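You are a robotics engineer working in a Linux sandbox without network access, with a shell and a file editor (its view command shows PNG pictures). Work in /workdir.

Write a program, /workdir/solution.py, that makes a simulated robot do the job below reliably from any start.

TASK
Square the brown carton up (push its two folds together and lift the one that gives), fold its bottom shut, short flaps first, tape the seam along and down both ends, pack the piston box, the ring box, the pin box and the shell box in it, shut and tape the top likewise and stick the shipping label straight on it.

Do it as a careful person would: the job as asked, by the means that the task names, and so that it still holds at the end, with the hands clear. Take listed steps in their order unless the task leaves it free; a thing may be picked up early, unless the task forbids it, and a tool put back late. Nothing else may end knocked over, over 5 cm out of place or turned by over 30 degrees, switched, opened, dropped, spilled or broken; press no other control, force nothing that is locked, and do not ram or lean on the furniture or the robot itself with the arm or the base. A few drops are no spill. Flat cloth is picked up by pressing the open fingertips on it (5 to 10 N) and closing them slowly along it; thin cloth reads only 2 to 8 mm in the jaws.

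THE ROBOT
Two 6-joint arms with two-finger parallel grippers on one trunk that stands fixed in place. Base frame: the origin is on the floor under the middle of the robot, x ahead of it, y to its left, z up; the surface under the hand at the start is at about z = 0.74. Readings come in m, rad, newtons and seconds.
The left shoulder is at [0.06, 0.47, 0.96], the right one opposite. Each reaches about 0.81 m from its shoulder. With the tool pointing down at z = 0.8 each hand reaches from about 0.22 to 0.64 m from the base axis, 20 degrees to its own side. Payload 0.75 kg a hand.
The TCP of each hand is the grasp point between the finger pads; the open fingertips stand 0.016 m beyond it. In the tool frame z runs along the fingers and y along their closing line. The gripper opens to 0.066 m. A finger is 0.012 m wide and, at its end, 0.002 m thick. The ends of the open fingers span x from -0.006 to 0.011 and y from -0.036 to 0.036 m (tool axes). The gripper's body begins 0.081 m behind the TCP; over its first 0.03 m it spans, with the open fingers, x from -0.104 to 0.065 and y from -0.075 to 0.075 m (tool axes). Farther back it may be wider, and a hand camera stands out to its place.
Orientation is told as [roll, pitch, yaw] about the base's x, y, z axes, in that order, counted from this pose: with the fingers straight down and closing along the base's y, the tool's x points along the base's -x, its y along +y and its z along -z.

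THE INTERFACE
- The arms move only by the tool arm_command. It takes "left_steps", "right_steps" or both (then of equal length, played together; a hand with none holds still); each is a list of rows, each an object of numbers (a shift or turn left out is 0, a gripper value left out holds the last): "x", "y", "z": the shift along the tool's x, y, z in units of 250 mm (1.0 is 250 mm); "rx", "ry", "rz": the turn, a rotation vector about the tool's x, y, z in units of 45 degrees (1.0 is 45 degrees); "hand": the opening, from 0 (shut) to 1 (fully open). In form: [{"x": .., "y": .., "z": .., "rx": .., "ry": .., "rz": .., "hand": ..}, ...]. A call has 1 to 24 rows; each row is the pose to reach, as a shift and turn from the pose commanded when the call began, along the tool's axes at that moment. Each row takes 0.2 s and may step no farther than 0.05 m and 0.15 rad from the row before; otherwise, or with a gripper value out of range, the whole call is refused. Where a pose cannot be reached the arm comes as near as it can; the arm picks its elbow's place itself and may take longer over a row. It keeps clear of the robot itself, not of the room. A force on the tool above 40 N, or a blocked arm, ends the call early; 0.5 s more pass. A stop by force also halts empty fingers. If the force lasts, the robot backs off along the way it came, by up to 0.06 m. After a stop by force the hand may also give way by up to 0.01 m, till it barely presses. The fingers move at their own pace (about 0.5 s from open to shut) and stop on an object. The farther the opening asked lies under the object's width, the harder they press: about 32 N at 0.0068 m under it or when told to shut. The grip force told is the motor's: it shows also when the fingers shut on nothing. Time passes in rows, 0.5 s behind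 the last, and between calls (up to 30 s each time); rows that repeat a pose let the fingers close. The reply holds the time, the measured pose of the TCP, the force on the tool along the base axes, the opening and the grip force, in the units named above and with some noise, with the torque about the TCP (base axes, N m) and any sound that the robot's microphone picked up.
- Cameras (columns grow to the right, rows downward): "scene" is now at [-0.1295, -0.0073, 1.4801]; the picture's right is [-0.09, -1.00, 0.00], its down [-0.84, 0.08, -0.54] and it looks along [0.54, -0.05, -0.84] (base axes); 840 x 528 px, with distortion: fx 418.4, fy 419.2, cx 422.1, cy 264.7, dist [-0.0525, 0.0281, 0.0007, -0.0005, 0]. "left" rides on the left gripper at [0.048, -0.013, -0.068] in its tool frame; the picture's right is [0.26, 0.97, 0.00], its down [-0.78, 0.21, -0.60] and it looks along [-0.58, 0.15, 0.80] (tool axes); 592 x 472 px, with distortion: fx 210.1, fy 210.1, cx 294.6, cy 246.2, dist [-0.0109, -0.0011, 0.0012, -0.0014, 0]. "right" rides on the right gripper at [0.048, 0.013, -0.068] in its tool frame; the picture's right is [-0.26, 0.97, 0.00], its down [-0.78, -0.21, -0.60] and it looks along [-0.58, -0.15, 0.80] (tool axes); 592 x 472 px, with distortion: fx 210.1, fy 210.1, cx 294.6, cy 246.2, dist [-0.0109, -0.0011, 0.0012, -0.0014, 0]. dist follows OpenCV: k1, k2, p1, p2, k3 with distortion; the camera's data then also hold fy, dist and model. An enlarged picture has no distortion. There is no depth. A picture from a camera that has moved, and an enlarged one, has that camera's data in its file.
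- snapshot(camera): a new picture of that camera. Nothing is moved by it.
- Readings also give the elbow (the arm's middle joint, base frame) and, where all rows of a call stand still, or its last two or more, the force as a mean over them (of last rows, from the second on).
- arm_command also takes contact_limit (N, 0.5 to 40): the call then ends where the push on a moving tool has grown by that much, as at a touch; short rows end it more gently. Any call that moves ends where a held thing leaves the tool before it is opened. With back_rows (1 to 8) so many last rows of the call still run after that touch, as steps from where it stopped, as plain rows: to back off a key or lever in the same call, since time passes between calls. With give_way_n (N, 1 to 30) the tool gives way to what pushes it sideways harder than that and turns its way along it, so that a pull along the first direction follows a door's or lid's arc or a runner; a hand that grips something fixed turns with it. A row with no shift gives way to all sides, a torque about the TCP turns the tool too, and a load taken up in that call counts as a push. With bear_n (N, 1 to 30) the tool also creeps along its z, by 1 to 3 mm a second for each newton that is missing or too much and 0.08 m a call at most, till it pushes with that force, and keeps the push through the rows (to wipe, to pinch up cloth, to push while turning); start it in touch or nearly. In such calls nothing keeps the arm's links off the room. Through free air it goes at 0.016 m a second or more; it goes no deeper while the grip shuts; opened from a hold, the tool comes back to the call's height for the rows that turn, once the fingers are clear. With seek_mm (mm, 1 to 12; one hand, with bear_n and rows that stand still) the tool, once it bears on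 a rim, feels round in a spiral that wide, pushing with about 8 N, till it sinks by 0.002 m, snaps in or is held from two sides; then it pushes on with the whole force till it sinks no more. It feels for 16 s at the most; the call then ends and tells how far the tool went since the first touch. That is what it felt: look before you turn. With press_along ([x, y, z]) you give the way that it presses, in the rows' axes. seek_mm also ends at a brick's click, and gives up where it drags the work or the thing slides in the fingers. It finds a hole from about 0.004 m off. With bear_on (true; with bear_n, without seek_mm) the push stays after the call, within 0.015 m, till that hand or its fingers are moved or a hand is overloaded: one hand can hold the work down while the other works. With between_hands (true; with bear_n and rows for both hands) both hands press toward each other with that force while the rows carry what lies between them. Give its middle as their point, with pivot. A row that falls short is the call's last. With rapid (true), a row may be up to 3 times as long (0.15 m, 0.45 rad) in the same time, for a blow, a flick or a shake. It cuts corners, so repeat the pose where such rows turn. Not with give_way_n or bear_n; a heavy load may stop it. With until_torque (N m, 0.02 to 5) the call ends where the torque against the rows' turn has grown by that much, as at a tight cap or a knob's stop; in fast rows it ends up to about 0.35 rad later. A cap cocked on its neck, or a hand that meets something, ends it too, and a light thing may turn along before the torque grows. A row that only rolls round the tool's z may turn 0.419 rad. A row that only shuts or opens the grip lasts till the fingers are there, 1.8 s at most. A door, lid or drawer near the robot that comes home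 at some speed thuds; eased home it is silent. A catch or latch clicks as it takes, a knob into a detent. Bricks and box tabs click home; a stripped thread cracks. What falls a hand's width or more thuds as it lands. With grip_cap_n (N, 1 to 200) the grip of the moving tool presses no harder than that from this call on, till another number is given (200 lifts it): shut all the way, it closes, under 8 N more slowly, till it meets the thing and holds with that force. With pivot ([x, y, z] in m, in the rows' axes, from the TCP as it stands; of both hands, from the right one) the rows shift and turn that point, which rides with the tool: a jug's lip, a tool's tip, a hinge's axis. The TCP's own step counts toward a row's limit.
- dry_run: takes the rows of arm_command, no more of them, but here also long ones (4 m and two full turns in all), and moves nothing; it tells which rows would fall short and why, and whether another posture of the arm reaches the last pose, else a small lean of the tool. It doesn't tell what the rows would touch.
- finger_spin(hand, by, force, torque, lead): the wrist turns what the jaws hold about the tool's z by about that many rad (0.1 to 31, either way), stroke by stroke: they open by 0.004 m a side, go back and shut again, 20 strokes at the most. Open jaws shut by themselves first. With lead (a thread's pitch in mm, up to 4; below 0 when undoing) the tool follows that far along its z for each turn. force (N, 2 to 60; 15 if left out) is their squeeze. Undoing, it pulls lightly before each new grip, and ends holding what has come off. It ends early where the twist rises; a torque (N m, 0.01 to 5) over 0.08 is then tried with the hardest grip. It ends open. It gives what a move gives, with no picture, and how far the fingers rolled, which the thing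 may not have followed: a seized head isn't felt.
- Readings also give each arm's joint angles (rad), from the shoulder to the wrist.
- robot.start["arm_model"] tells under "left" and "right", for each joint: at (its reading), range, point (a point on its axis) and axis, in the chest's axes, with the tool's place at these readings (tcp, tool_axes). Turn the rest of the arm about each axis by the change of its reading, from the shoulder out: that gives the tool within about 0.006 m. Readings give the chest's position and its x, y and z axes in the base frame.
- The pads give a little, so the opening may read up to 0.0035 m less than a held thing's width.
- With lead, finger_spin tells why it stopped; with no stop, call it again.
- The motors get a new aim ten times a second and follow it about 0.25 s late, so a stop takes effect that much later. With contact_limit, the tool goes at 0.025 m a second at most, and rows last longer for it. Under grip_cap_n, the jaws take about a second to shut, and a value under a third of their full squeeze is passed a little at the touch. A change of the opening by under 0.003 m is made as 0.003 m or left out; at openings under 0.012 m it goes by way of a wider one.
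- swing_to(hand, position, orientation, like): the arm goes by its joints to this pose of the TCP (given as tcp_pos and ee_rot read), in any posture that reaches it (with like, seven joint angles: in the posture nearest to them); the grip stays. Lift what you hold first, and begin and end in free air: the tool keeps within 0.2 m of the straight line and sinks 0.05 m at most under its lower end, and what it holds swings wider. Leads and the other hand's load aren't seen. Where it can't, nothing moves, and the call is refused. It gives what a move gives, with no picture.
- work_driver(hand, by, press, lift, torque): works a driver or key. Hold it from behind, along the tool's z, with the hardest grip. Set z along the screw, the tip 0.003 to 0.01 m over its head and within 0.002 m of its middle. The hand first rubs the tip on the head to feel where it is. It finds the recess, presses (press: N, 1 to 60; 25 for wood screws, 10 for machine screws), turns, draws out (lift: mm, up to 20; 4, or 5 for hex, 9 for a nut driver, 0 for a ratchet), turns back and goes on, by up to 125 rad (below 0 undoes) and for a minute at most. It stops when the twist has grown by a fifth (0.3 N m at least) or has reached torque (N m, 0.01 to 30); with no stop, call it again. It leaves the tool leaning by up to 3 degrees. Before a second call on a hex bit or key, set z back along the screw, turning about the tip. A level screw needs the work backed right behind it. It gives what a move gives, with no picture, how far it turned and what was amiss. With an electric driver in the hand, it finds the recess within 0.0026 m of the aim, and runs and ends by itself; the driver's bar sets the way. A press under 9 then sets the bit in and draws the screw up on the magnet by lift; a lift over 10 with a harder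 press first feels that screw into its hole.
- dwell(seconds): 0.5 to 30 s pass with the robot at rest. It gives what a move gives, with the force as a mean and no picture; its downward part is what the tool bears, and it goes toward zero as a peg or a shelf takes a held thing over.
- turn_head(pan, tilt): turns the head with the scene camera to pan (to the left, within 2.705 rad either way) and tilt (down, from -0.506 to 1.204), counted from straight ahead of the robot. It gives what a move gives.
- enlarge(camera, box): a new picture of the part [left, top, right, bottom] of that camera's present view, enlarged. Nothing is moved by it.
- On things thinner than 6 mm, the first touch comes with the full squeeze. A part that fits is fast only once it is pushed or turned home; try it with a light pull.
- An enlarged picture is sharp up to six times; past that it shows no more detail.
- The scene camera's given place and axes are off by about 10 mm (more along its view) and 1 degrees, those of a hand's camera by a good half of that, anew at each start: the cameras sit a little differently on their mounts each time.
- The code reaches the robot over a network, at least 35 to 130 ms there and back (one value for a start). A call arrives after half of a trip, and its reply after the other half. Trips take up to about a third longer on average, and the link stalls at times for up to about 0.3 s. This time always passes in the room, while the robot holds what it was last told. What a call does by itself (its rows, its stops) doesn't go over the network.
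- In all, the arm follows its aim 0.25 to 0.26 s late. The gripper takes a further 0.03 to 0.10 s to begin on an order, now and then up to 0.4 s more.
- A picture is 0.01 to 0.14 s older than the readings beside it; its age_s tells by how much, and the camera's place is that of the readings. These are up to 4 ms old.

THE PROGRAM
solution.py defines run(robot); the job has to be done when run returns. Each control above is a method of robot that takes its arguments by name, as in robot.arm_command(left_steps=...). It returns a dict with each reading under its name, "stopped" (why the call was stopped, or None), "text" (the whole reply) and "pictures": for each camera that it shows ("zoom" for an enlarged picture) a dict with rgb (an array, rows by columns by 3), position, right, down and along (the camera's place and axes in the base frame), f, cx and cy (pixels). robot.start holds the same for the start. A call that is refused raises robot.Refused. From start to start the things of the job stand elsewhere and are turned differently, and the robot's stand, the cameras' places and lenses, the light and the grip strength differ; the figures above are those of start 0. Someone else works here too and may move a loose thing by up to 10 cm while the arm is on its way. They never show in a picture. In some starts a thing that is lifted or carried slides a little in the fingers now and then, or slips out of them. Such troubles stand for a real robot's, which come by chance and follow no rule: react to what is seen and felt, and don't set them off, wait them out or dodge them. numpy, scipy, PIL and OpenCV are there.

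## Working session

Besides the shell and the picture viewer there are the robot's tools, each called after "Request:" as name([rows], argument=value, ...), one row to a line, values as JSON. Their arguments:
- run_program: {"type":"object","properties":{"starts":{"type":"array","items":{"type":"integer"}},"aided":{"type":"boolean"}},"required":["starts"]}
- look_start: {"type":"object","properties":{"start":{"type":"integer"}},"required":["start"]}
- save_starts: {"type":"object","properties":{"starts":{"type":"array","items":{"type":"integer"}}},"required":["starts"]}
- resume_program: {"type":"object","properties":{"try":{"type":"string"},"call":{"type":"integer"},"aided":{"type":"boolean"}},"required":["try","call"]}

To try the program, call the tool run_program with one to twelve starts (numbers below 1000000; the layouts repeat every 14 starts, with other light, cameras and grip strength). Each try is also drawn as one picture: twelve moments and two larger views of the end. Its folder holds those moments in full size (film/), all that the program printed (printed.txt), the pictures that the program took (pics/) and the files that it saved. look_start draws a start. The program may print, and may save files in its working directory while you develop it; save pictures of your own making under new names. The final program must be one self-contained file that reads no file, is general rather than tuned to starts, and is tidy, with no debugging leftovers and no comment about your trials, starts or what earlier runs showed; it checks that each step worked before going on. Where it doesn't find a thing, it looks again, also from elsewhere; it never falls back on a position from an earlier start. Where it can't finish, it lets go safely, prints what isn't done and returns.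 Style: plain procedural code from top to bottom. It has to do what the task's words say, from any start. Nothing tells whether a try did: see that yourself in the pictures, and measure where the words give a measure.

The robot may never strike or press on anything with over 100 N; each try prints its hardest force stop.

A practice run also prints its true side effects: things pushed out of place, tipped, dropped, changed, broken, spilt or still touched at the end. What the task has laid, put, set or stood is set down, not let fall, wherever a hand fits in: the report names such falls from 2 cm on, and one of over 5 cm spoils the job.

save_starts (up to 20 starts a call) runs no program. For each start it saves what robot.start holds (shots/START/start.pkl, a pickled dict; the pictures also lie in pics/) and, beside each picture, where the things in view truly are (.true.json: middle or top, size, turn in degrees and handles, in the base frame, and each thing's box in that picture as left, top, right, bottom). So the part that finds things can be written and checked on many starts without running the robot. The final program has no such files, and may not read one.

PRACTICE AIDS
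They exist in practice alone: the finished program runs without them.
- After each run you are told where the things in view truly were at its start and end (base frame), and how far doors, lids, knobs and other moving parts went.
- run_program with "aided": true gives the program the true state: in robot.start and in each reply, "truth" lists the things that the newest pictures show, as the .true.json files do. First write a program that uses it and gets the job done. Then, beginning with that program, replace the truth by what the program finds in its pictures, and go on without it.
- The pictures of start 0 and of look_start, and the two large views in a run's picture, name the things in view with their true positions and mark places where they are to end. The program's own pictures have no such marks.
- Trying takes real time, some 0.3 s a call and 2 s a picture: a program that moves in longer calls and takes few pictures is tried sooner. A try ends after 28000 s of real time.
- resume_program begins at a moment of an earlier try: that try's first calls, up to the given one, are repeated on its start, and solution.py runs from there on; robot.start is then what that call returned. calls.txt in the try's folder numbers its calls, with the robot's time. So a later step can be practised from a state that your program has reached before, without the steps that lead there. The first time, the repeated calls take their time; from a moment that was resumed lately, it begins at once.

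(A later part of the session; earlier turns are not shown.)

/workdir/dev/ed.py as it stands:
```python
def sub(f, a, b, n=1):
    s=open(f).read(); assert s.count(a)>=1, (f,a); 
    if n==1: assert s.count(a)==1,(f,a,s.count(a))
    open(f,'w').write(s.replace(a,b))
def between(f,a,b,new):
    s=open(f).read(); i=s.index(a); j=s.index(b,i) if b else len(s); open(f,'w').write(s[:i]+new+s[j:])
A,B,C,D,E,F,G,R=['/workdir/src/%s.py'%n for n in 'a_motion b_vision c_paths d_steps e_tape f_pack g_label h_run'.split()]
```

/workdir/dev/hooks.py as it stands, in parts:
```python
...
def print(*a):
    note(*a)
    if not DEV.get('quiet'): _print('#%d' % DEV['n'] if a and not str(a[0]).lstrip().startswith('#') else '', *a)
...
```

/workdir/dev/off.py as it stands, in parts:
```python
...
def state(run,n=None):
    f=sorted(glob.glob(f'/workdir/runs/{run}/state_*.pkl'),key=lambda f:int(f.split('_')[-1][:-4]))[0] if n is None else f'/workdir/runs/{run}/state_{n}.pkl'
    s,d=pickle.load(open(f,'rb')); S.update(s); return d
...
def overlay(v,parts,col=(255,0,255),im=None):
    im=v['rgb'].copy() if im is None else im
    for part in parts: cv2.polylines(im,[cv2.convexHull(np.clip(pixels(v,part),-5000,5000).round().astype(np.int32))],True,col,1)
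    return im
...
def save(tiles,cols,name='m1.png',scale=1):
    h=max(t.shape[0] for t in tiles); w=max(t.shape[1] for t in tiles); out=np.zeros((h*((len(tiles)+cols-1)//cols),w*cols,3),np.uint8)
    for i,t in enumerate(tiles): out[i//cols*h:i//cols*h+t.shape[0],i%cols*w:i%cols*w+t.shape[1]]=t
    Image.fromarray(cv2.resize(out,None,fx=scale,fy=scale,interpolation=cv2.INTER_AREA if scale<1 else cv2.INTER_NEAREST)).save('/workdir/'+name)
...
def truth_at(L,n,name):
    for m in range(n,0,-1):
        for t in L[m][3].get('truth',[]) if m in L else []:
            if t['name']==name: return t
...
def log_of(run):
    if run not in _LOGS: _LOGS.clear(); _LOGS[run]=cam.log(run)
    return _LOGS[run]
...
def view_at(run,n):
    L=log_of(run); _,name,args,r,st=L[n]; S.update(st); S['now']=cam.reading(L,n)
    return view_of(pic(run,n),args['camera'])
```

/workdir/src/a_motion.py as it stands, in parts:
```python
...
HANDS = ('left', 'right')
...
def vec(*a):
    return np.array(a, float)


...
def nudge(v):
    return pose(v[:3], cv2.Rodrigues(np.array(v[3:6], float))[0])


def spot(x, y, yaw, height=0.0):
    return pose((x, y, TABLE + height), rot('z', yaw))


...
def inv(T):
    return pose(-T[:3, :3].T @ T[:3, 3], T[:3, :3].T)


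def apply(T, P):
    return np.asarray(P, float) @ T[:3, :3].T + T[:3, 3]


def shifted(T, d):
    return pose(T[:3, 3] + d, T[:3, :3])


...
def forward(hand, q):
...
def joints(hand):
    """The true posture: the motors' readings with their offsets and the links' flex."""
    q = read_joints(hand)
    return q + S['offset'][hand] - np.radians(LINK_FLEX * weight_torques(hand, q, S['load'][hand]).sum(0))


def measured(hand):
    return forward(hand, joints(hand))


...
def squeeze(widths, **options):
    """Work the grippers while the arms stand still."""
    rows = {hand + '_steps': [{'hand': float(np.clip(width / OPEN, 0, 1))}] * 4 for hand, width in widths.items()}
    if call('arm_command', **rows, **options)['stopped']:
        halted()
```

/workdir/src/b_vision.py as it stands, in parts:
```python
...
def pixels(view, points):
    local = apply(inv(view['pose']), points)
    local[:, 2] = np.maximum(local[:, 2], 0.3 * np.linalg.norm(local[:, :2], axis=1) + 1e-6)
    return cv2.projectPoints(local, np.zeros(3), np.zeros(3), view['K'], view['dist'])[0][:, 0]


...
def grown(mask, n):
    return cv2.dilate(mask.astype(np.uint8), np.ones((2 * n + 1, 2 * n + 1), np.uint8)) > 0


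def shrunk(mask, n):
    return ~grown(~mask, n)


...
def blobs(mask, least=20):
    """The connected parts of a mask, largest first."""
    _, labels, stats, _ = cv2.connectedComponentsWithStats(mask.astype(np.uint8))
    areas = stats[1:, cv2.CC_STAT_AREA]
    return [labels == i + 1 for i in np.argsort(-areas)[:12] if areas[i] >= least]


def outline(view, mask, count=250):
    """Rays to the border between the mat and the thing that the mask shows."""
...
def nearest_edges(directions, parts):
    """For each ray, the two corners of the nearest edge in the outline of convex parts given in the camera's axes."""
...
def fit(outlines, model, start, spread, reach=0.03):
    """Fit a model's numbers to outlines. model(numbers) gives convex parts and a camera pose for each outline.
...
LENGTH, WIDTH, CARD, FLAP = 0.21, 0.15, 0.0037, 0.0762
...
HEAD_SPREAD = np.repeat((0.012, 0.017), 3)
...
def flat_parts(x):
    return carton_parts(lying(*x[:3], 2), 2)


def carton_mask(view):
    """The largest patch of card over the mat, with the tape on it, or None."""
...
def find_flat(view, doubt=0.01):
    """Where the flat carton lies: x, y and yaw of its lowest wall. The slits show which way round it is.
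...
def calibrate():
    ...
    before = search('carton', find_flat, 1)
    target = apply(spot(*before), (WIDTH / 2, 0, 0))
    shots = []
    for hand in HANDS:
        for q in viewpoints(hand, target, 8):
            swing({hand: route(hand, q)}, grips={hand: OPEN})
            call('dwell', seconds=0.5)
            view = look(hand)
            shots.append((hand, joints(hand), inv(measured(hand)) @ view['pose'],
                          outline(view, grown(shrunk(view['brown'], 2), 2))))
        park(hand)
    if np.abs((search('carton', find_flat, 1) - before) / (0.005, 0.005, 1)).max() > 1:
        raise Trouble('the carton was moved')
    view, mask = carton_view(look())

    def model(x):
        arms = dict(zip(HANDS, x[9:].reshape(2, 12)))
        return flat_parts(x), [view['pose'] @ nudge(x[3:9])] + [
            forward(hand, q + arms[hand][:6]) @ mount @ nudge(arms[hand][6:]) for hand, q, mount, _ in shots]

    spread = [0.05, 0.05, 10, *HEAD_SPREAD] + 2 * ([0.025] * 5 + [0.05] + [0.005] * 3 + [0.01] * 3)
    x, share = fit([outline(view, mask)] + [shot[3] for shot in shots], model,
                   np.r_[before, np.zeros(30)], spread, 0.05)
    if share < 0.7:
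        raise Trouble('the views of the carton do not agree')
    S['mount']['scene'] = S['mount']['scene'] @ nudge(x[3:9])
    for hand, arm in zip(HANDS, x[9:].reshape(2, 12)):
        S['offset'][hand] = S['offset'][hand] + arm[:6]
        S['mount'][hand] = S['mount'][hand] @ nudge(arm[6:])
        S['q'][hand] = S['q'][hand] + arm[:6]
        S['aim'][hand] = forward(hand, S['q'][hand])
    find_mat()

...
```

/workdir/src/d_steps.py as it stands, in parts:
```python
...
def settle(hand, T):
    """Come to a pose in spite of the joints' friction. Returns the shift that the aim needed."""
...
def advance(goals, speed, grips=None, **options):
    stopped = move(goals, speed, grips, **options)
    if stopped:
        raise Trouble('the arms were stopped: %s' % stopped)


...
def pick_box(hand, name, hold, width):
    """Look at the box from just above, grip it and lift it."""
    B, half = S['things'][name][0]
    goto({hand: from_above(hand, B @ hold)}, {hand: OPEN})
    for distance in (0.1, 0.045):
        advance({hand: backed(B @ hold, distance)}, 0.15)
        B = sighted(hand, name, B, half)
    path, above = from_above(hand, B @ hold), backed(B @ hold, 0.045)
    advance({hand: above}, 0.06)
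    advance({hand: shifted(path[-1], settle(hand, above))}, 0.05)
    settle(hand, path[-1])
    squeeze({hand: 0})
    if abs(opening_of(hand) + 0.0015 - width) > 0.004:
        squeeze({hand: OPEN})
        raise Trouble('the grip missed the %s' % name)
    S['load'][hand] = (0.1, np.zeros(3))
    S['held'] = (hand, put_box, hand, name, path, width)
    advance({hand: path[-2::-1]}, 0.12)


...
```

```bash
cd /workdir && cat > dev/calib.py <<'EOF'
"""replay the calibration of runs"""
exec(open('/workdir/dev/off.py').read())
def load_shots(run):
    state(run); L=log_of(run)
    fs=sorted(int(f.split('_')[-1][:-4]) for f in glob.glob(f'/workdir/runs/{run}/state_*.pkl'))
    shots=[]; zoom=None; views=[]
    for n in range(fs[0]+1,fs[1]+1):
        _,nm,args,r,st=L[n]
        if nm=='snapshot' and args['camera']!='scene':
            v=view_at(run,n); hand=args['camera']
            shots.append((hand,joints(hand),inv(measured(hand))@v['pose'],outline(v,grown(shrunk(v['brown'],2),2)))); views.append(v)
        if nm=='enlarge': zoom=n
    v=view_at(run,zoom); t=truth_at(L,zoom,'brown carton')
    return shots,views,v,t,L,fs
def solve_cal(shots,v,before,reach=0.05):
    mask=carton_mask(v)
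    def model(x):
        arms=dict(zip(HANDS,x[9:].reshape(2,12)))
        return flat_parts(x),[v['pose']@nudge(x[3:9])]+[forward(hand,q+arms[hand][:6])@mount@nudge(arms[hand][6:]) for hand,q,mount,_ in shots]
    spread=[0.05,0.05,10,*HEAD_SPREAD]+2*([0.025]*5+[0.05]+[0.005]*3+[0.01]*3)
    outs=[outline(v,mask)]+[s[3] for s in shots]
    x,share=fit(outs,model,np.r_[before,np.zeros(30)],spread,reach)
    parts,cams=model(x); per=[]
    for o,T in zip(outs,cams):
        loc=[apply(inv(T),p) for p in parts]; pair=nearest_edges(o,loc); c=np.vstack(loc); nrm=np.cross(c[pair[:,1]],c[pair[:,0]])
        m=(nrm*o).sum(1)/np.linalg.norm(nrm,axis=1)*np.linalg.norm(c.mean(0)); per.append((len(o),np.mean(np.abs(m)<0.0025),np.median(np.abs(m))*1000))
    return x,share,per,model
if __name__=='__main__':
  for run in sys.argv[1:]:
    shots,views,v,t,L,fs=load_shots(run)
    import builtins
    _cv=carton_view; carton_view=lambda view:(view,carton_mask(view))
    before=find_flat(v,1); carton_view=_cv
    x,share,per,model=solve_cal(shots,v,before)
    print(run,'share %.2f'%share,'before',before,'after',x[:3],'true',t['centre'],t['yaw'],'mid',apply(spot(*x[:3]),(WIDTH/2,0,0))[:2])
    print('  head',x[3:6]*1000,np.degrees(x[6:9]))
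    for h,a in zip(HANDS,x[9:].reshape(2,12)): print('  ',h,np.degrees(a[:6]).round(1),(a[6:9]*1000).round(1),np.degrees(a[9:]).round(1))
    print('  ',' '.join('%d:%.2f/%.1f'%p for p in per))
    if len(sys.argv)==2:
        parts,cams=model(x); save([overlay(dict(w,pose=T),parts) for w,T in zip(views,cams[1:])],4,scale=0.6)
EOF
python dev/calib.py 064_start17 064_start20 063_start16 064_start22; python dev/calib.py 064_start16
```

```text
064_start17 share 0.96 before [   0.333   -0.146 -104.07 ] after [   0.336   -0.145 -104.162] true [0.331, -0.148, 0.742] -105.0 mid [ 0.318 -0.218]
  head [-1.605 -6.079 -2.57 ] [ 0.741 -0.132  0.158]
   left [-0.6 -0.5 -0.  -1.   1.4  3. ] [ 3.   3.7 -3.3] [-0.6 -0.3 -0.4]
   right [ 1.2 -0.2 -0.3 -1.  -2.1 -1.8] [-3.3 -1.8  7.1] [0.1 0.1 0.1]
   248:1.00/0.1 229:0.96/0.3 246:0.86/0.3 202:0.99/0.3 235:0.90/0.3 234:0.87/0.3 222:0.99/0.3 246:0.99/0.3 195:1.00/0.3 233:1.00/0.1 192:0.96/0.3 213:0.99/0.2 169:0.84/0.2 228:0.98/0.2 189:0.95/0.3 181:1.00/0.2 197:1.00/0.2
064_start20 share 0.97 before [  0.41    0.041 -90.26 ] after [  0.413   0.032 -90.244] true [0.415, 0.035, 0.742] -90.0 mid [ 0.413 -0.043]
  head [ 6.284 12.722 18.508] [ 0.447  0.405 -0.356]
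   left [-0.1 -0.7  0.5  1.4 -0.5 -4.4] [ -5.1  -4.2 -14.6] [ 0.2 -0.2  0.1]
   right [-0.6 -0.4  0.3  0.2  1.1  3.1] [ 9.3 -4.2 18.3] [-0.4  0.1  0.1]
   230:1.00/0.2 202:0.96/0.4 236:0.94/0.3 204:1.00/0.4 217:1.00/0.2 216:0.84/0.3 208:1.00/0.2 190:0.98/0.4 236:0.98/0.2 242:1.00/0.2 215:0.89/0.4 232:0.99/0.2 226:0.99/0.4 199:1.00/0.2 240:1.00/0.1 241:0.91/0.3 197:0.98/0.2
063_start16 share 0.97 before [  0.47   -0.053 -86.761] after [  0.453  -0.054 -85.319] true [0.452, -0.059, 0.742] -87.0 mid [ 0.459 -0.129]
  head [  9.858   4.551 -20.609] [-0.052 -0.196 -1.664]
   left [-1.7 -1.1  0.5  2.1  2.3  0.3] [3.7 0.8 7. ] [-0.3  0.4  0.3]
   right [ 1.7 -0.  -0.1 -2.2 -2.4 -1.7] [-5.2 -1.4  0.6] [-0.1  0.   0. ]
   219:1.00/0.2 220:0.97/0.3 209:0.95/0.4 196:1.00/0.3 223:0.99/0.2 213:1.00/0.3 217:1.00/0.4 229:1.00/0.3 216:0.89/0.4 236:1.00/0.2 207:0.94/0.2 240:0.88/0.8 201:0.96/0.4 202:1.00/0.7 242:1.00/0.3 182:0.97/0.2 211:0.92/0.2
064_start22 share 0.96 before [  0.416  -0.098 -82.461] after [  0.409  -0.108 -83.52 ] true [0.416, -0.106, 0.742] -83.0 mid [ 0.417 -0.183]
  head [ 0.963 -0.68  -7.305] [-0.674  0.71   0.71 ]
   left [ 0.1 -0.5  0.6  0.9  0.4 -0.9] [ 6.5 -1.7 -9.5] [-0.3  0.3  0.2]
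   right [ 0.3  0.4 -0.5 -2.1  3.4 -0.6] [-4.2  2.5  3.1] [0.4 0.4 0.3]
   243:0.99/0.2 225:0.95/0.7 215:0.93/0.5 198:0.99/0.2 221:0.99/0.3 192:0.98/0.3 249:1.00/0.5 217:0.99/0.3 204:0.86/0.6 239:0.99/0.3 212:0.95/0.3 191:0.96/0.5 245:1.00/0.7 227:0.83/0.7 202:0.94/0.2 193:0.99/0.3 244:0.99/0.2
064_start16 share 0.79 before [  0.47   -0.053 -86.769] after [  0.458  -0.06  -86.207] true [0.452, -0.059, 0.742] -87.0 mid [ 0.463 -0.134]
  head [  8.152   0.378 -16.646] [-0.039  0.317 -1.01 ]
   left [-0.9  0.1 -0.9  0.7  1.  -0. ] [ 1.5 -4.7 17.3] [-0.2  0.3  0.2]
   right [ 0.9 -0.1 -0.  -2.2 -2.4 -1.6] [-5.4 -1.3  0.6] [-0.1  0.1 -0. ]
   220:1.00/0.1 221:0.54/1.4 223:0.29/11.2 217:0.79/1.2 230:0.73/1.5 213:0.76/0.7 227:0.89/0.8 194:0.49/3.0 225:0.44/2.9 237:1.00/0.2 207:0.94/0.4 234:0.84/0.8 201:0.96/0.4 199:0.97/0.6 243:0.99/0.4 181:0.97/0.2 212:0.90/0.3
```

View /workdir/m1.png

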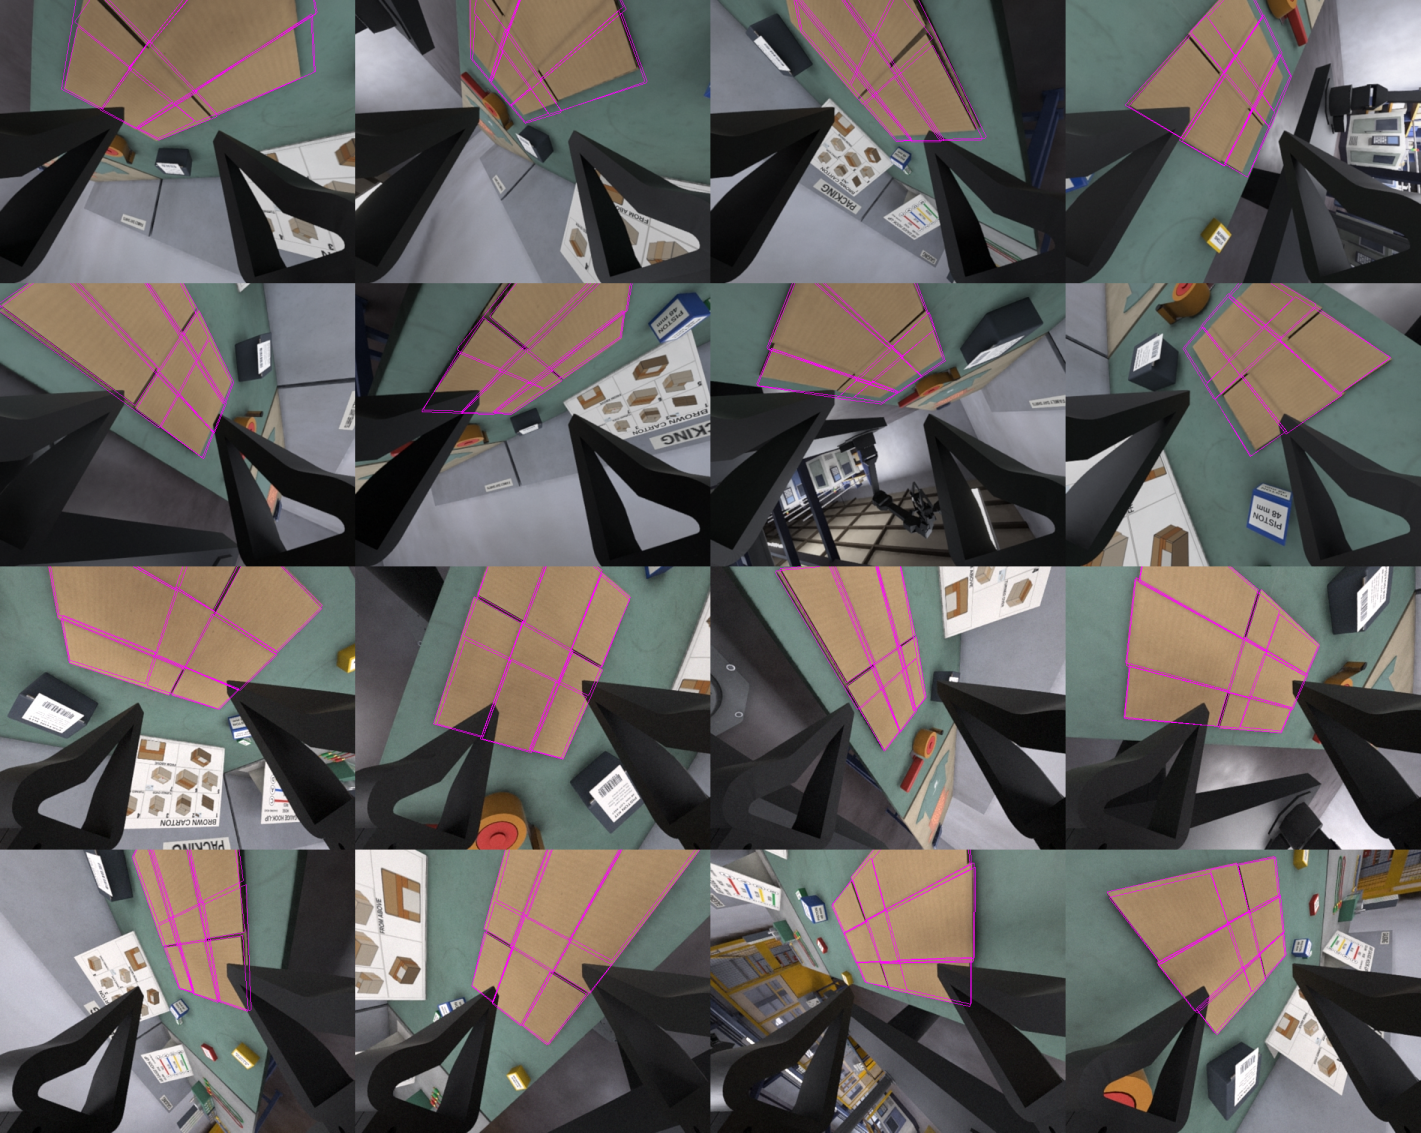

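```bash
cd /workdir && cat > dev/t1.py <<'EOF'
__name__='x'
exec(open('/workdir/dev/calib.py').read())
run='064_start16'
shots,views,v,t,L,fs=load_shots(run)
before=vec(0.47,-0.053,-86.769)
mask=carton_mask(v)
def model(x):
    arms=dict(zip(HANDS,x[9:].reshape(2,12)))
    return flat_parts(x),[v['pose']@nudge(x[3:9])]+[forward(hand,q+arms[hand][:6])@mount@nudge(arms[hand][6:]) for hand,q,mount,_ in shots]
x0=np.r_[before,np.zeros(30)]
parts,cams=model(x0); tiles=[]
for w,T,s in zip(views[:8],cams[1:],shots):
    im=overlay(dict(w,pose=T),parts)
    for p in pixels(dict(w,pose=np.eye(4)),s[3].copy()): cv2.circle(im,tuple(p.round().astype(int)),2,(255,255,0),-1)
    tiles.append(im)
save(tiles,4,scale=0.6)
for reach in (0.02,0.03,0.05,0.08,0.12):
    x,share,per,_=solve_cal(shots,v,before,reach); print(reach,'%.2f'%share,x[:3],(x[15:18]*1000).round(1))
EOF
python dev/t1.py
```

```text
0.02 0.96 [  0.453  -0.055 -85.335] [3.4 0.5 7.2]
0.03 0.96 [  0.453  -0.055 -85.335] [3.4 0.5 7.2]
0.05 0.79 [  0.458  -0.06  -86.204] [ 1.5 -4.7 17.2]
0.08 0.68 [  0.462  -0.063 -86.911] [ -4.1 -13.1  32. ]
0.12 0.71 [  0.461  -0.062 -86.742] [-1.8 -9.4 26.4]
```

View /workdir/m1.png

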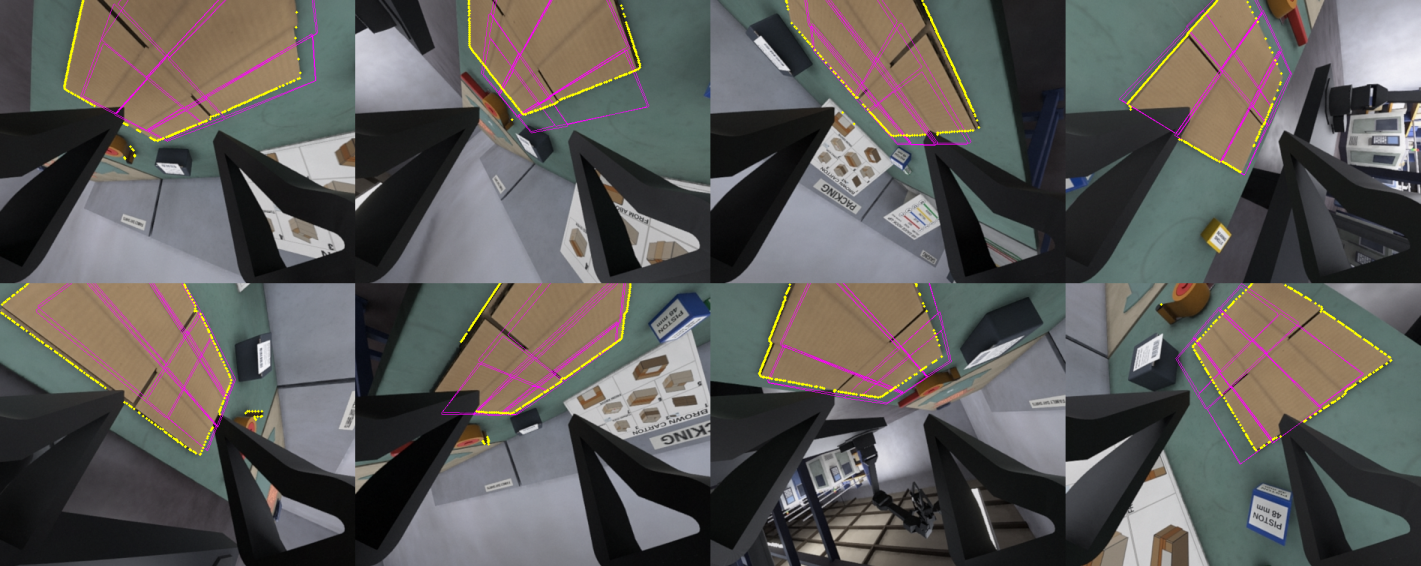

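```bash
cd /workdir && cat > dev/t1.py <<'EOF'
__name__='x'
exec(open('/workdir/dev/calib.py').read())
for run in sys.argv[1:]:
    try: shots,views,v,t,L,fs=load_shots(run)
    except Exception as e: print(run,'skip',repr(e)[:50]); continue
    if len(shots)!=16: print(run,len(shots)); continue
    _cv=carton_view; carton_view=lambda view:(view,carton_mask(view))
    before=find_flat(v,1); carton_view=_cv
    shots2=[s[:3]+(outline(w,np.any(blobs(grown(shrunk(w['brown'],2),2),1)[:1],axis=0)),) for s,w in zip(shots,views)]
    out=[]
    for sh in (shots,shots2):
        for reach in (0.015,0.03,0.05):
            t0=time.time(); x,share,per,_=solve_cal(sh,v,before,reach); out.append('%.2f(%.2f)'%(share,min(p[1] for p in per)))
    print(run,' '.join(out),'%.1fs'%(time.time()-t0),min(len(s[3]) for s in shots2),flush=True)
EOF
R=($(ls runs | grep -E '^06[234]')); (python dev/t1.py ${R[@]:0:12} > /tmp/a.txt &  python dev/t1.py ${R[@]:12} > /tmp/b.txt; wait); cat /tmp/a.txt /tmp/b.txt
```

```text
062_start14 0.96(0.88) 0.96(0.88) 0.96(0.88) 0.99(0.97) 0.99(0.97) 0.99(0.97) 4.6s 178
062_start21 0.95(0.83) 0.95(0.83) 0.95(0.83) 0.97(0.83) 0.97(0.84) 0.97(0.84) 4.2s 187
062_start23 0.98(0.85) 0.98(0.85) 0.98(0.85) 0.98(0.85) 0.98(0.85) 0.98(0.85) 5.0s 178
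062_start24 skip IndexError('list index out of range')
062_start25 0.98(0.93) 0.98(0.93) 0.98(0.93) 0.99(0.95) 0.99(0.95) 0.99(0.95) 4.6s 189
062_start26 0.98(0.91) 0.98(0.91) 0.98(0.91) 0.99(0.94) 0.99(0.94) 0.99(0.94) 4.5s 183
062_start27 0.97(0.85) 0.97(0.85) 0.97(0.85) 0.98(0.88) 0.98(0.88) 0.98(0.88) 4.3s 173
062_start29 0.97(0.89) 0.97(0.89) 0.97(0.89) 0.99(0.93) 0.99(0.93) 0.99(0.93) 3.6s 191
063_start14 0.97(0.89) 0.97(0.89) 0.97(0.89) 1.00(0.99) 1.00(0.99) 1.00(0.99) 4.1s 179
063_start16 0.97(0.88) 0.97(0.88) 0.97(0.88) 0.98(0.87) 0.98(0.87) 0.98(0.87) 4.1s 178
063_start18 0.98(0.89) 0.98(0.89) 0.98(0.89) 0.98(0.90) 0.98(0.90) 0.98(0.90) 4.3s 201
063_start19 0.96(0.84) 0.96(0.84) 0.96(0.84) 0.98(0.88) 0.98(0.88) 0.98(0.88) 4.5s 175
063_start20 0.97(0.86) 0.97(0.86) 0.97(0.86) 0.99(0.90) 0.99(0.90) 0.99(0.90) 4.2s 188
063_start23 0.97(0.90) 0.97(0.90) 0.97(0.90) 0.98(0.90) 0.98(0.90) 0.98(0.90) 4.5s 172
063_start24 0.95(0.89) 0.95(0.89) 0.95(0.89) 0.97(0.88) 0.97(0.88) 0.97(0.89) 4.2s 191
063_start29 0.96(0.84) 0.96(0.84) 0.96(0.84) 0.98(0.84) 0.98(0.84) 0.98(0.84) 4.5s 189
064_start16 0.96(0.84) 0.96(0.84) 0.79(0.29) 0.98(0.92) 0.98(0.92) 0.98(0.92) 4.3s 178
064_start17 0.96(0.84) 0.96(0.84) 0.96(0.84) 0.99(0.95) 0.99(0.95) 0.99(0.95) 4.7s 142
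064_start20 0.97(0.84) 0.97(0.84) 0.97(0.84) 0.98(0.89) 0.98(0.89) 0.98(0.89) 4.3s 189
064_start22 0.96(0.83) 0.96(0.83) 0.96(0.83) 0.98(0.86) 0.98(0.86) 0.98(0.86) 4.2s 185
064_start31 0.97(0.85) 0.97(0.85) 0.97(0.85) 0.99(0.97) 0.99(0.97) 0.99(0.97) 4.0s 167
064_start36 0.96(0.82) 0.96(0.82) 0.96(0.82) 0.97(0.82) 0.97(0.82) 0.97(0.82) 3.8s 181
064_start40 0.98(0.89) 0.98(0.89) 0.98(0.89) 0.99(0.92) 0.99(0.92) 0.99(0.92) 3.8s 190
064_start41 0.95(0.79) 0.95(0.79) 0.95(0.79) 0.97(0.84) 0.97(0.84) 0.97(0.84) 2.7s 179
```

```bash
cd /workdir && cat > /tmp/p.py <<'EOF'
exec(open('/workdir/dev/ed.py').read())
sub(B,"""            shots.append((hand, joints(hand), inv(measured(hand)) @ view['pose'],
                          outline(view, grown(shrunk(view['brown'], 2), 2))))
""","""            for card in blobs(grown(shrunk(view['brown'], 2), 2), 1500)[:1]:
                shots.append((hand, joints(hand), inv(measured(hand)) @ view['pose'], outline(view, card)))
""")
sub(B,"""    x, share = fit([outline(view, mask)] + [shot[3] for shot in shots], model,
                   np.r_[before, np.zeros(30)], spread, 0.05)
    if share < 0.7:
""","""    outlines = [outline(view, mask)] + [shot[3] for shot in shots]
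    x, share = max((fit(outlines, model, np.r_[before, np.zeros(30)], spread, reach) for reach in (0.015, 0.04)),
                   key=lambda result: result[1])
    if share < 0.88 or len(shots) < 14:
""")
sub(D,"""    advance({hand: shifted(path[-1], settle(hand, above))}, 0.05)
    settle(hand, path[-1])
    squeeze({hand: 0})""","""    advance({hand: shifted(path[-1], settle(hand, above))}, 0.025, contact_limit=22)
    settle(hand, path[-1])
    squeeze({hand: 0})""")
EOF
python /tmp/p.py; cat src/e_tape.py src/g_label.py src/h_run.py; cat runs/064_start22/notes.txt | tail -22
```

```text
# ---------------------------------------------------------------- shutting and taping

GUN_MASS, GUN_CENTRE, GUN_NOSE, DROOP = 0.48, vec(0.11, 0.01, 0), pose((0.245, -0.0335, -GUN_HEIGHT)), 45


def hold_seam(C, H, before, y, force):
    """Lift the left fingers, take them across the carton from one place to another, and keep them pressing there."""
    T = presser(C, y, H, S['skew'])
    advance({'left': [presser(C, before, H + 0.014, S['skew']), raised(T, 0.014), raised(T, 0.004),
                      pushing('left', T, vec(0, 0, -force))]}, 0.05)
    if measured('left')[2, 3] - T[2, 3] > 0.009:
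        raise Trouble('the long flaps do not lie flat')


def fold_long_flaps(C, H):
    """Fold the long flaps down in turn, the other hand backing the carton, and leave the left fingers on the seam."""
    start = min(*S['long flaps'], 0) - 15
    S['skew'] = choose(SKEWS, lambda skew: seam_margin(C, H, start, skew, obstacles()))
    paths = {'left': long_flap_path('left', C, H, start, S['skew'], 0),
             'right': best_path('right', [long_flap_path('right', C, H, start, skew, roll)
                                          for skew in SKEWS for roll in ROLLS], 0)}
    goto({'left': paths['left'] + [presser(C, y, H, S['skew']) for y in (-0.016, 0.05)], 'right': paths['right']},
         dict.fromkeys(HANDS, 0))
    check_standing()
    advance({hand: paths[hand][1:5] for hand in HANDS}, 0.07)
    advance({'left': pushing('left', raised(paths['left'][4], -0.03), -3 * C[:3, 1])}, 0.05)
    for hand in HANDS[::-1]:
        arc = [pushing(hand, T, (4 + a / 12) * C[:3, :3] @ (0, SIDE[hand] * cos(a), -sin(a)))
               for a, T in zip(FOLDING, paths[hand][5:])]
        advance({hand: paths[hand][4:5] + arc}, 0.05)
        if abs(measured(hand)[2, 3] - paths[hand][-1][2, 3]) > 0.01:
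            raise Trouble('a long flap does not come to lie flat')
    S['flaps'] = SHUT
    hold_seam(C, H, 0.033, -0.016, 12)
    advance({'right': [raised(paths['right'][-1], 0.01), shifted(paths['right'][-1], C[:3, :3] @ (0, -0.04, 0.08))]}, 0.1)
    park('right')
    see_standing()
    if min(S['long flaps']) < 75:
        raise Trouble('a long flap sprang open')


def lifting_arc(G, hold):
    """The hand's way from the lying gun until that stands on its nose and lies in the jaws as the hold has it."""
    droop = np.degrees(np.arctan2(hold[0, 2], -hold[2, 2]))
    return [G @ GUN_NOSE @ pose(R=rot('y', a)) @ inv(GUN_NOSE) @ pose(hold[:3, 3], rot('y', droop - a) @ hold[:3, :3])
            for a in np.linspace(0, droop, 6)]


def lifting_path(G, hold):
    arc = lifting_arc(G, hold)
    return [raised(arc[0], 0.12)] + arc + [raised(arc[-1], 0.12)]


def within_wrist(G, hold, room):
    """The lying gun's pose, turned about the grip by as little as leaves the wrist this much room to lift it."""
    turned = [G @ pose(hold[:3, 3], rot('z', angle)) @ pose(-hold[:3, 3]) for angle in sorted(range(-12, 13), key=abs)]
    return choose(turned, lambda G: min(best_posture('right', lifting_path(G, hold))[1] / room,
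                                        min(gap_between(solid, S['things']['feeder']) for solid in gun_solids(G)) / 0.01))


def gun_in_hand():
    return measured('right') @ inv(S['gun hold'])


def bear_gun(hold):
    S['gun hold'] = hold
    S['load']['right'] = (GUN_MASS, apply(inv(hold), GUN_CENTRE))


def check_gun():
    if not 0.012 < opening_of('right') < 0.027:
        lose('right', 'tape gun')


def carry_gun(q, solids):
    """Swing the held gun to a posture, by the way that keeps it farthest from the solids."""
    now = S['q']['right']
    points = apply(inv(S['gun hold']), np.vstack([corners(solid) for solid in gun_solids(np.eye(4))]))

    def room(postures):
        line = np.vstack([np.linspace(a, b, 12) for a, b in zip([now] + postures, postures)])
        swept = np.vstack([apply(forward('right', between), points) for between in line])
        return min([swept[:, 2].min() - TABLE] + [distance_to(swept, solid) for solid in solids]) / 0.04

    ways = [[q]] + [[np.r_[parking(a)[:5], b[5]], q] for a in (now, q) for b in (q, now)]
    ways += [[parking(now), parking(q), q]]
    stopped = swing({'right': choose(ways, room)}, 0.16)
    check_gun()
    if stopped:
        raise Trouble('the tape gun met something on its way')


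def take_gun(G):
    """Grip the handle lightly, raise it until the gun stands on its nose, then grip hard and lift."""
    hold = gun_hold(DROOP)
    goto({'right': lifting_path(within_wrist(G, hold, 0.02), hold)}, {'right': OPEN})
    G = fit_gun(look('right'), G, LYING_SPREAD, 0.01)
    if G is None:
        raise Trouble('the tape gun is no longer where it was')
    if 'tape gun' not in S['dropped']:
        S['gun home'] = G
    above, *arc, lifted = lifting_path(within_wrist(G, hold, 0.02), hold)
    goto({'right': [above, *arc, lifted]})
    advance({'right': [raised(arc[0], 0.05), arc[0]]}, 0.07)
    squeeze({'right': 0}, grip_cap_n=10)
    if not 0.012 < opening_of('right') < 0.027:
        squeeze({'right': OPEN}, grip_cap_n=200)
        raise Trouble('the grip missed the tape gun')
    S['load']['right'] = (0.3, np.zeros(3))
    move({'right': arc[1:]}, 0.07)
    squeeze({'right': 0}, grip_cap_n=200)
    bear_gun(hold)
    S['held'] = ('right', put_gun_back)
    move({'right': lifted}, 0.1)
    check_gun()


def measure_gun():
    """See how the gun lies in the jaws. Returns whether that could be told."""
    view, hold = look_closely(look(), apply(gun_in_hand(), (0.09, 0, 0)), 0.19), S['gun hold']
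    for turn in (0, -10, 10, -20, 20):
        guess = measured('right') @ inv(pose(hold[:3, 3], rot('y', turn) @ hold[:3, :3]))
        G = fit_gun(view, guess, (0.008, 0.003, 0.008, 0.04, 0.2, 0.04), 0.025)
        if G is not None:
            bear_gun(inv(G) @ measured('right'))
            return True
    return False


def rolling(C, x, z, pitch, normal, force):
    """The aim at which the roller presses on the carton, given that the gun yields a little in the jaws."""
    hold, G = S['gun hold'], rolling_gun(C, x, z, pitch, normal)
    push = -force * C[:3, :3] @ (cos(normal), 0, sin(normal))
    grasp, roller, centre = apply(G, [hold[:3, 3], ROLLER, GUN_CENTRE])
    torque = G[:3, 2] @ (np.cross(roller - grasp, -push) + np.cross(centre - grasp, (0, 0, -9.81 * GUN_MASS)))
    yielded = rot('z', -9 * np.sign(torque) * max(0, abs(torque) - 0.45))
    return pressing('right', G @ pose(hold[:3, 3], yielded @ hold[:3, :3]), push, roller)


def roll(C, leg, speed=0.04):
    """Lead the roller along one leg of its course. Returns what was heard."""
    S['heard'] = ''
    stopped = move({'right': [rolling(C, *step) for step in leg]}, speed, turn=0.3)
    check_gun()
    if stopped:
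        raise Trouble('the tape gun was stopped: %s' % stopped)
    return S['heard']


def hovering(C, H):
    return rolling_gun(C, 0.19, H + 0.03, 250, 0) @ S['gun hold']


def lay_tape(C, H):
    """Roll the tape up the far end, along the seam and down the near end, and cut it."""
    up, along, down, off = tape_course(H)
    solids = obstacles('gun') + [standing_solid(C, H)]
    course = [hovering(C, H)] + [rolling_gun(C, *step[:4]) @ S['gun hold'] for step in up + along + down + off]
    carry_gun(best_posture('right', course)[0], solids)
    if not measure_gun():
        raise Trouble('the tape gun does not lie right in the hand')
    roll(C, [(END + 0.032, *up[0][1:])], 0.08)
    roll(C, up)
    hold_seam(C, H, -0.016, 0.05, 20)
    roll(C, along)
    roll(C, down)
    roll(C, off)
    roll(C, [(0, H + 0.1, 275, 90, 0), (0.17, H + 0.1, 260, 90, 0)], 0.1)
    advance({'left': presser(C, 0.07, H + 0.06, S['skew'])}, 0.1)
    park('left')


def put_gun_back():
    """Stand the gun on its nose where it lay, lower the handle and let go."""
    G = within_wrist(S['gun home'], S['gun hold'], 0.09)
    path = lifting_path(G, S['gun hold'])[::-1]
    carry_gun(best_posture('right', path)[0], obstacles('gun') + [standing_solid(S['carton'], ON_FLAPS)])
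    measure_gun()
    arc = lifting_arc(G, S['gun hold'])[::-1]
    move({'right': [raised(arc[0], 0.03), arc[0]]}, 0.07)
    S['load']['right'] = (0.3, np.zeros(3))
    squeeze({'right': 0}, grip_cap_n=10)
    move({'right': arc[1:]}, 0.06)
    S['load']['right'], S['held'] = NO_LOAD, None
    squeeze({'right': 0.05}, grip_cap_n=200)
    advance({'right': raised(arc[-1], 0.12)}, 0.1)
    park('right')


def tidy_gun():
    """Make sure that the gun lies where it belongs."""
    for _ in range(3):
        G, home = see_gun(), S['gun home']
        if np.linalg.norm(apply(G, GUN_CENTRE) - apply(home, GUN_CENTRE)) < 0.033 and G[:3, 0] @ home[:3, 0] > cos(22):
            S['dropped'].discard('tape gun')
            return
        S['dropped'].add('tape gun')
        take_gun(G)
        put_gun_back()
    raise Trouble('the tape gun does not come to lie at its place')


def taped_share(view, C, spots, half):
    """The share of these spots of the carton at which the picture shows tape rather than bare card."""
    patches = [drawn(view, [block(C @ pose(point), -half, half)]) for point in spots]
    return np.mean([(patch & view['orange']).sum() > (patch & view['brown'] & ~view['orange']).sum() for patch in patches])


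def seam_share(C, H):
    seam = [(x, 0, H + CARD) for x in np.linspace(-0.09, 0.09, 10)]
    return taped_share(look_closely(look(), apply(C, seam[4]), 0.13), C, seam, vec(0.008, 0.014, 0))


def well_taped():
    """Look at the seam from above and at each end with the hand on its side."""
    C, H = see_standing(), S['rim']
    if seam_share(C, H) < 1:
        return False
    paths = {hand: best_path(hand, [[raised(T, 0.08), T] for T in (
        end_hold(hand, raised(C, H), tilt, 0.065, roll) for tilt in (55, 70) for roll in ROLLS)]) for hand in HANDS}
    goto(paths, dict.fromkeys(HANDS, OPEN))
    advance({hand: paths[hand][1] for hand in HANDS}, 0.12)
    ends = [taped_share(look(hand), C, [(SIDE[hand] * END, 0, H - z) for z in (0.012, 0.025, 0.038)], vec(0, 0.014, 0.005))
            for hand in HANDS]
    advance({hand: paths[hand][0] for hand in HANDS}, 0.12)
    park()
    return min(ends) == 1


def shut_and_tape():
    """Fold the short flaps, then the long ones, and tape the seam."""
    if S['flaps'] != SHUT:
        fold_short_flaps()
    elif well_taped():
        return
    G = see_gun()
    see_label()
    if taping_margin(S['taping']) < 0.3:
        S['taping'] = taping_place()
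    fold_long_flaps(slide(S['taping']), S['rim'])
    take_gun(G)
    check_standing()
    lay_tape(S['carton'], S['rim'])
    put_gun_back()
    if not well_taped():
        raise Trouble('the tape does not run all along the seam and down both ends')


# ---------------------------------------------------------------- the label

LABEL_JAWS, LAYING_TILT, LABEL_DROOP = 0.028, 25, 38


def label_hold(tilt, skew, roll):
    """The tool in the label's frame: one finger over its overhanging end and one under it."""
    R = rot('y', tilt) @ rot('z', skew) @ axes((1, 0, 0), y=(0, 0, 1)) @ rot('z', roll)
    return tip_at(vec(BITE - LABEL_SIZE[0] / 2, 0, 0), R)


def drawing_path(L, tilt, skew, roll):
    """Over the feeder to look, down before it, in to the label's end, and back and up with it."""
    R = rot('z', skew) @ label_hold(55, 0, roll)[:3, :3]
    return [L @ tip_at(vec(-0.015, 0, 0) - 0.115 * R[:, 2], R)] + [
        L @ shifted(label_hold(tilt, skew, roll), (x, 0, z))
        for x, z in ((-0.04, 0.002), (0, 0.002), (-0.015, 0.012), (-0.035, 0.05), (-0.07, 0.15))]


def label_place(C, skew):
    """Where the label belongs: along the top flap that leaves the hand more room, with its x toward the left hand."""
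    return C @ pose((0, -0.033 if skew < 0 else 0.033, ON_BOTTOM + CARD), rot('z', 180))


def laying_path(place, hold, droop=LABEL_DROOP):
    """The hanging end of the label touches down first; the hand then sinks and draws back so that it lies flat."""
    drop = -label_thirds(np.eye(4), droop, FROM_JAWS)[-1][2, 3]
    return [place @ shifted(hold, (0.1 - np.sqrt(0.1 ** 2 - min(z, drop) ** 2), 0, z))
            for z in (0.14, drop + 0.018, *np.linspace(drop - 0.003, 0.012, 5))]


def smoother(place, x, z, roll):
    """The left fingertips over the label's middle line."""
    return place @ tip_at(vec(x, 0, z + 0.003), rot('y', 40) @ rot('z', roll) @ DOWN)


def take_label():
    """Pinch the end of the label that stands out of the feeder and draw it off."""
    C, L = slide(S['packing']), see_label()
    solids = obstacles('feeder') + [feeder_solids(L)[0], standing_solid(C, ON_BOTTOM)]
    options = itertools.product((12, 17, 22), (0, -20, 20, -35, 35, -45, -55, 45), ROLLS)
    tilt, skew, roll = choose(options, lambda option: min(
        margin('right', drawing_path(L, *option), LABEL_JAWS, solids) / 0.4,
        margin('right', laying_path(label_place(C, option[1]), label_hold(LAYING_TILT, *option[1:])), 0, solids) / 0.25))
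    goto({'right': drawing_path(L, tilt, skew, roll)}, {'right': LABEL_JAWS})
    now = find_label(look('right'))
    if now is not None and moved(now, L, 0.02, 8):
        raise Trouble('the label is no longer where it was')
    path = drawing_path(L if now is None else now, tilt, skew, roll)
    advance({'right': path[1]}, 0.08)
    advance({'right': shifted(path[2], settle('right', path[1]))}, 0.04)
    settle('right', path[2])
    squeeze({'right': 0})
    S['label skew'], S['label hold'] = skew, label_hold(LAYING_TILT, skew, roll)
    advance({'right': path[3:]}, 0.05)


def dab(place, spots, roll):
    """Press the label down at each of these spots along it, and keep pressing at the last."""
    for x in spots:
        advance({'left': [raised(measured('left'), 0.008), smoother(place, x, 0.01, roll), smoother(place, x, 0.002, roll),
                          pushing('left', smoother(place, x, 0, roll), vec(0, 0, -5))]}, 0.05)


def lay_label():
    """See how the label hangs in the jaws, lay it on the carton and press it down while the jaws let go."""
    if S['label hold'] is None:
        take_label()
    place, hold = label_place(see_standing(), S['label skew']), S['label hold']
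    roll = choose(ROLLS, lambda roll: margin('left', [smoother(place, x, 0, roll) for x in (0.05, -0.05)], 0))
    goto({'right': laying_path(place, hold)})
    check_standing()
    advance({'right': laying_path(place, hold)[1]}, 0.06)
    L = measured('right') @ inv(hold)
    seen = fit_label(look_closely(look(), L[:3, 3], 0.11), L, LABEL_DROOP)
    if seen is None:
        S['label hold'] = None
        raise Trouble('the label is not in the hand')
    hold = inv(seen[0]) @ measured('right')
    path = laying_path(place, hold, seen[1])
    advance({'right': path[1]}, 0.03)
    shift = settle('right', path[1])
    advance({'right': [shifted(T, shift) for T in path[2:]]}, 0.03)
    goto({'left': [smoother(place, x, z, roll) for x, z in ((0.048, 0.06), (0.048, 0), (-0.048, 0))]}, {'left': 0})
    dab(place, (0.048, 0.029, 0.01), roll)
    squeeze({'right': 0.012})
    S['label hold'] = None
    move({'right': [place @ shifted(hold, (x, 0, z)) for x, z in ((-0.012, 0.012), (-0.035, 0.014), (-0.07, 0.06))]}, 0.03)
    park('right')
    dab(place, (-0.01, -0.029, -0.048), roll)
    advance({'left': smoother(place, -0.048, 0.06, roll)}, 0.06)
    park()


def check_label():
    place = label_place(see_standing(), S['label skew'])
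    seen = fit_label(look_closely(look(), place[:3, 3], 0.11), place, 0)
    if seen is None or moved(seen[0], place, 0.02, 5) or abs(seen[1]) > 6:
        raise Trouble('the label does not lie flat and straight on the carton')


# ---------------------------------------------------------------- the job

STEPS = [('find the carton', calibrate), ('make room', clear_bench), ('square the carton up', square_up),
         ('stand it on its top', stand_up), ('shut and tape the bottom', shut_and_tape),
         ('put the tape gun down', tidy_gun), ('turn the carton over', turn_over), ('open its top', spread_long_flaps),
         *[('pack the ' + name, pack_box, name) for name in BOXES],
         ('shut and tape the top', shut_and_tape), ('put the tape gun back', tidy_gun),
         ('stick the label on', lay_label), ('check the label', check_label)]


def let_go():
    """Put back what the hands hold; what cannot be put back is lowered until it rests."""
    try:
        persist(withdraw)
    except Trouble:
        pass
    hand = S['held'][0] if S['held'] else 'right'
    if S['held'] or S['label hold'] is not None:
        T = measured(hand)
        move({hand: raised(T, TABLE + 0.02 - T[2, 3])}, 0.025, contact_limit=12)
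        squeeze({hand: OPEN})
        S['held'] = None
        withdraw()


def run(robot):
    steps = list(STEPS)
    wake(robot)
    try:
        while steps:
            persist(*steps[0][1:])
            steps.pop(0)
        print('The carton is packed, taped and labelled.')
    except Trouble:
        print('Not done: %s.' % ', '.join(step[0] for step in steps))
        try:
            let_go()
        except Trouble as trouble:
            print('Letting go: %s' % trouble)
MARK 399 pack_box piston box t=722
MARK 427 pack_box ring box t=764
MARK 453 pack_box pin box t=801
MARK 479 pack_box shell box t=837
    piston box [ -2 -35  31] yaw 1 tilt 4 
    ring box [37 43 17] yaw -89 tilt 0 
    pin box [-34  13  19] yaw 1 tilt 0 
    shell box [-27  54  20] yaw 2 tilt 7 
MARK 507 shut_and_tape  t=874
  #515 fold_short_flaps STOPPED: stopped in row 1 (left hand): the held thing left the tool; the commanded pose is now the 
  #543 fold_long_flaps: right hand out of reach, approached as far as the arm can: row 4 (row 4: the arm would meet the robot's body; short by 0.004 m and 0.0 rad)
shut and tape: the arms were stopped: a pose was out of reach
  #568 fold_short_flaps STOPPED: stopped in row 1 (left hand): the held thing left the tool; the commanded pose is now the 
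  #596 fold_long_flaps: right hand out of reach, approached as far as the arm can: row 4 (row 4: the arm would meet the robot's body; short by 0.003 m and 0.0 rad)
shut and tape: the arms were stopped: a pose was out of reach
  #621 fold_short_flaps STOPPED: stopped in row 1 (right hand): the held thing left the tool; the commanded pose is now the
  #649 fold_long_flaps: right hand out of reach, approached as far as the arm can: row 4 (row 4: the arm would meet the robot's body; short by 0.006 m and 0.0 rad)
shut and tape: the arms were stopped: a pose was out of reach
  #674 fold_short_flaps STOPPED: stopped in row 2 (right hand): the held thing left the tool; the commanded pose is now the
  #702 fold_long_flaps: right hand out of reach, approached as far as the arm can: row 4 (row 4: the arm would meet the robot's body; short by 0.004 m and 0.0 rad)
shut and tape: the arms were stopped: a pose was out of reach
Not done: shut and tape the top, put the tape gun back, stick the label on, check the label.
```

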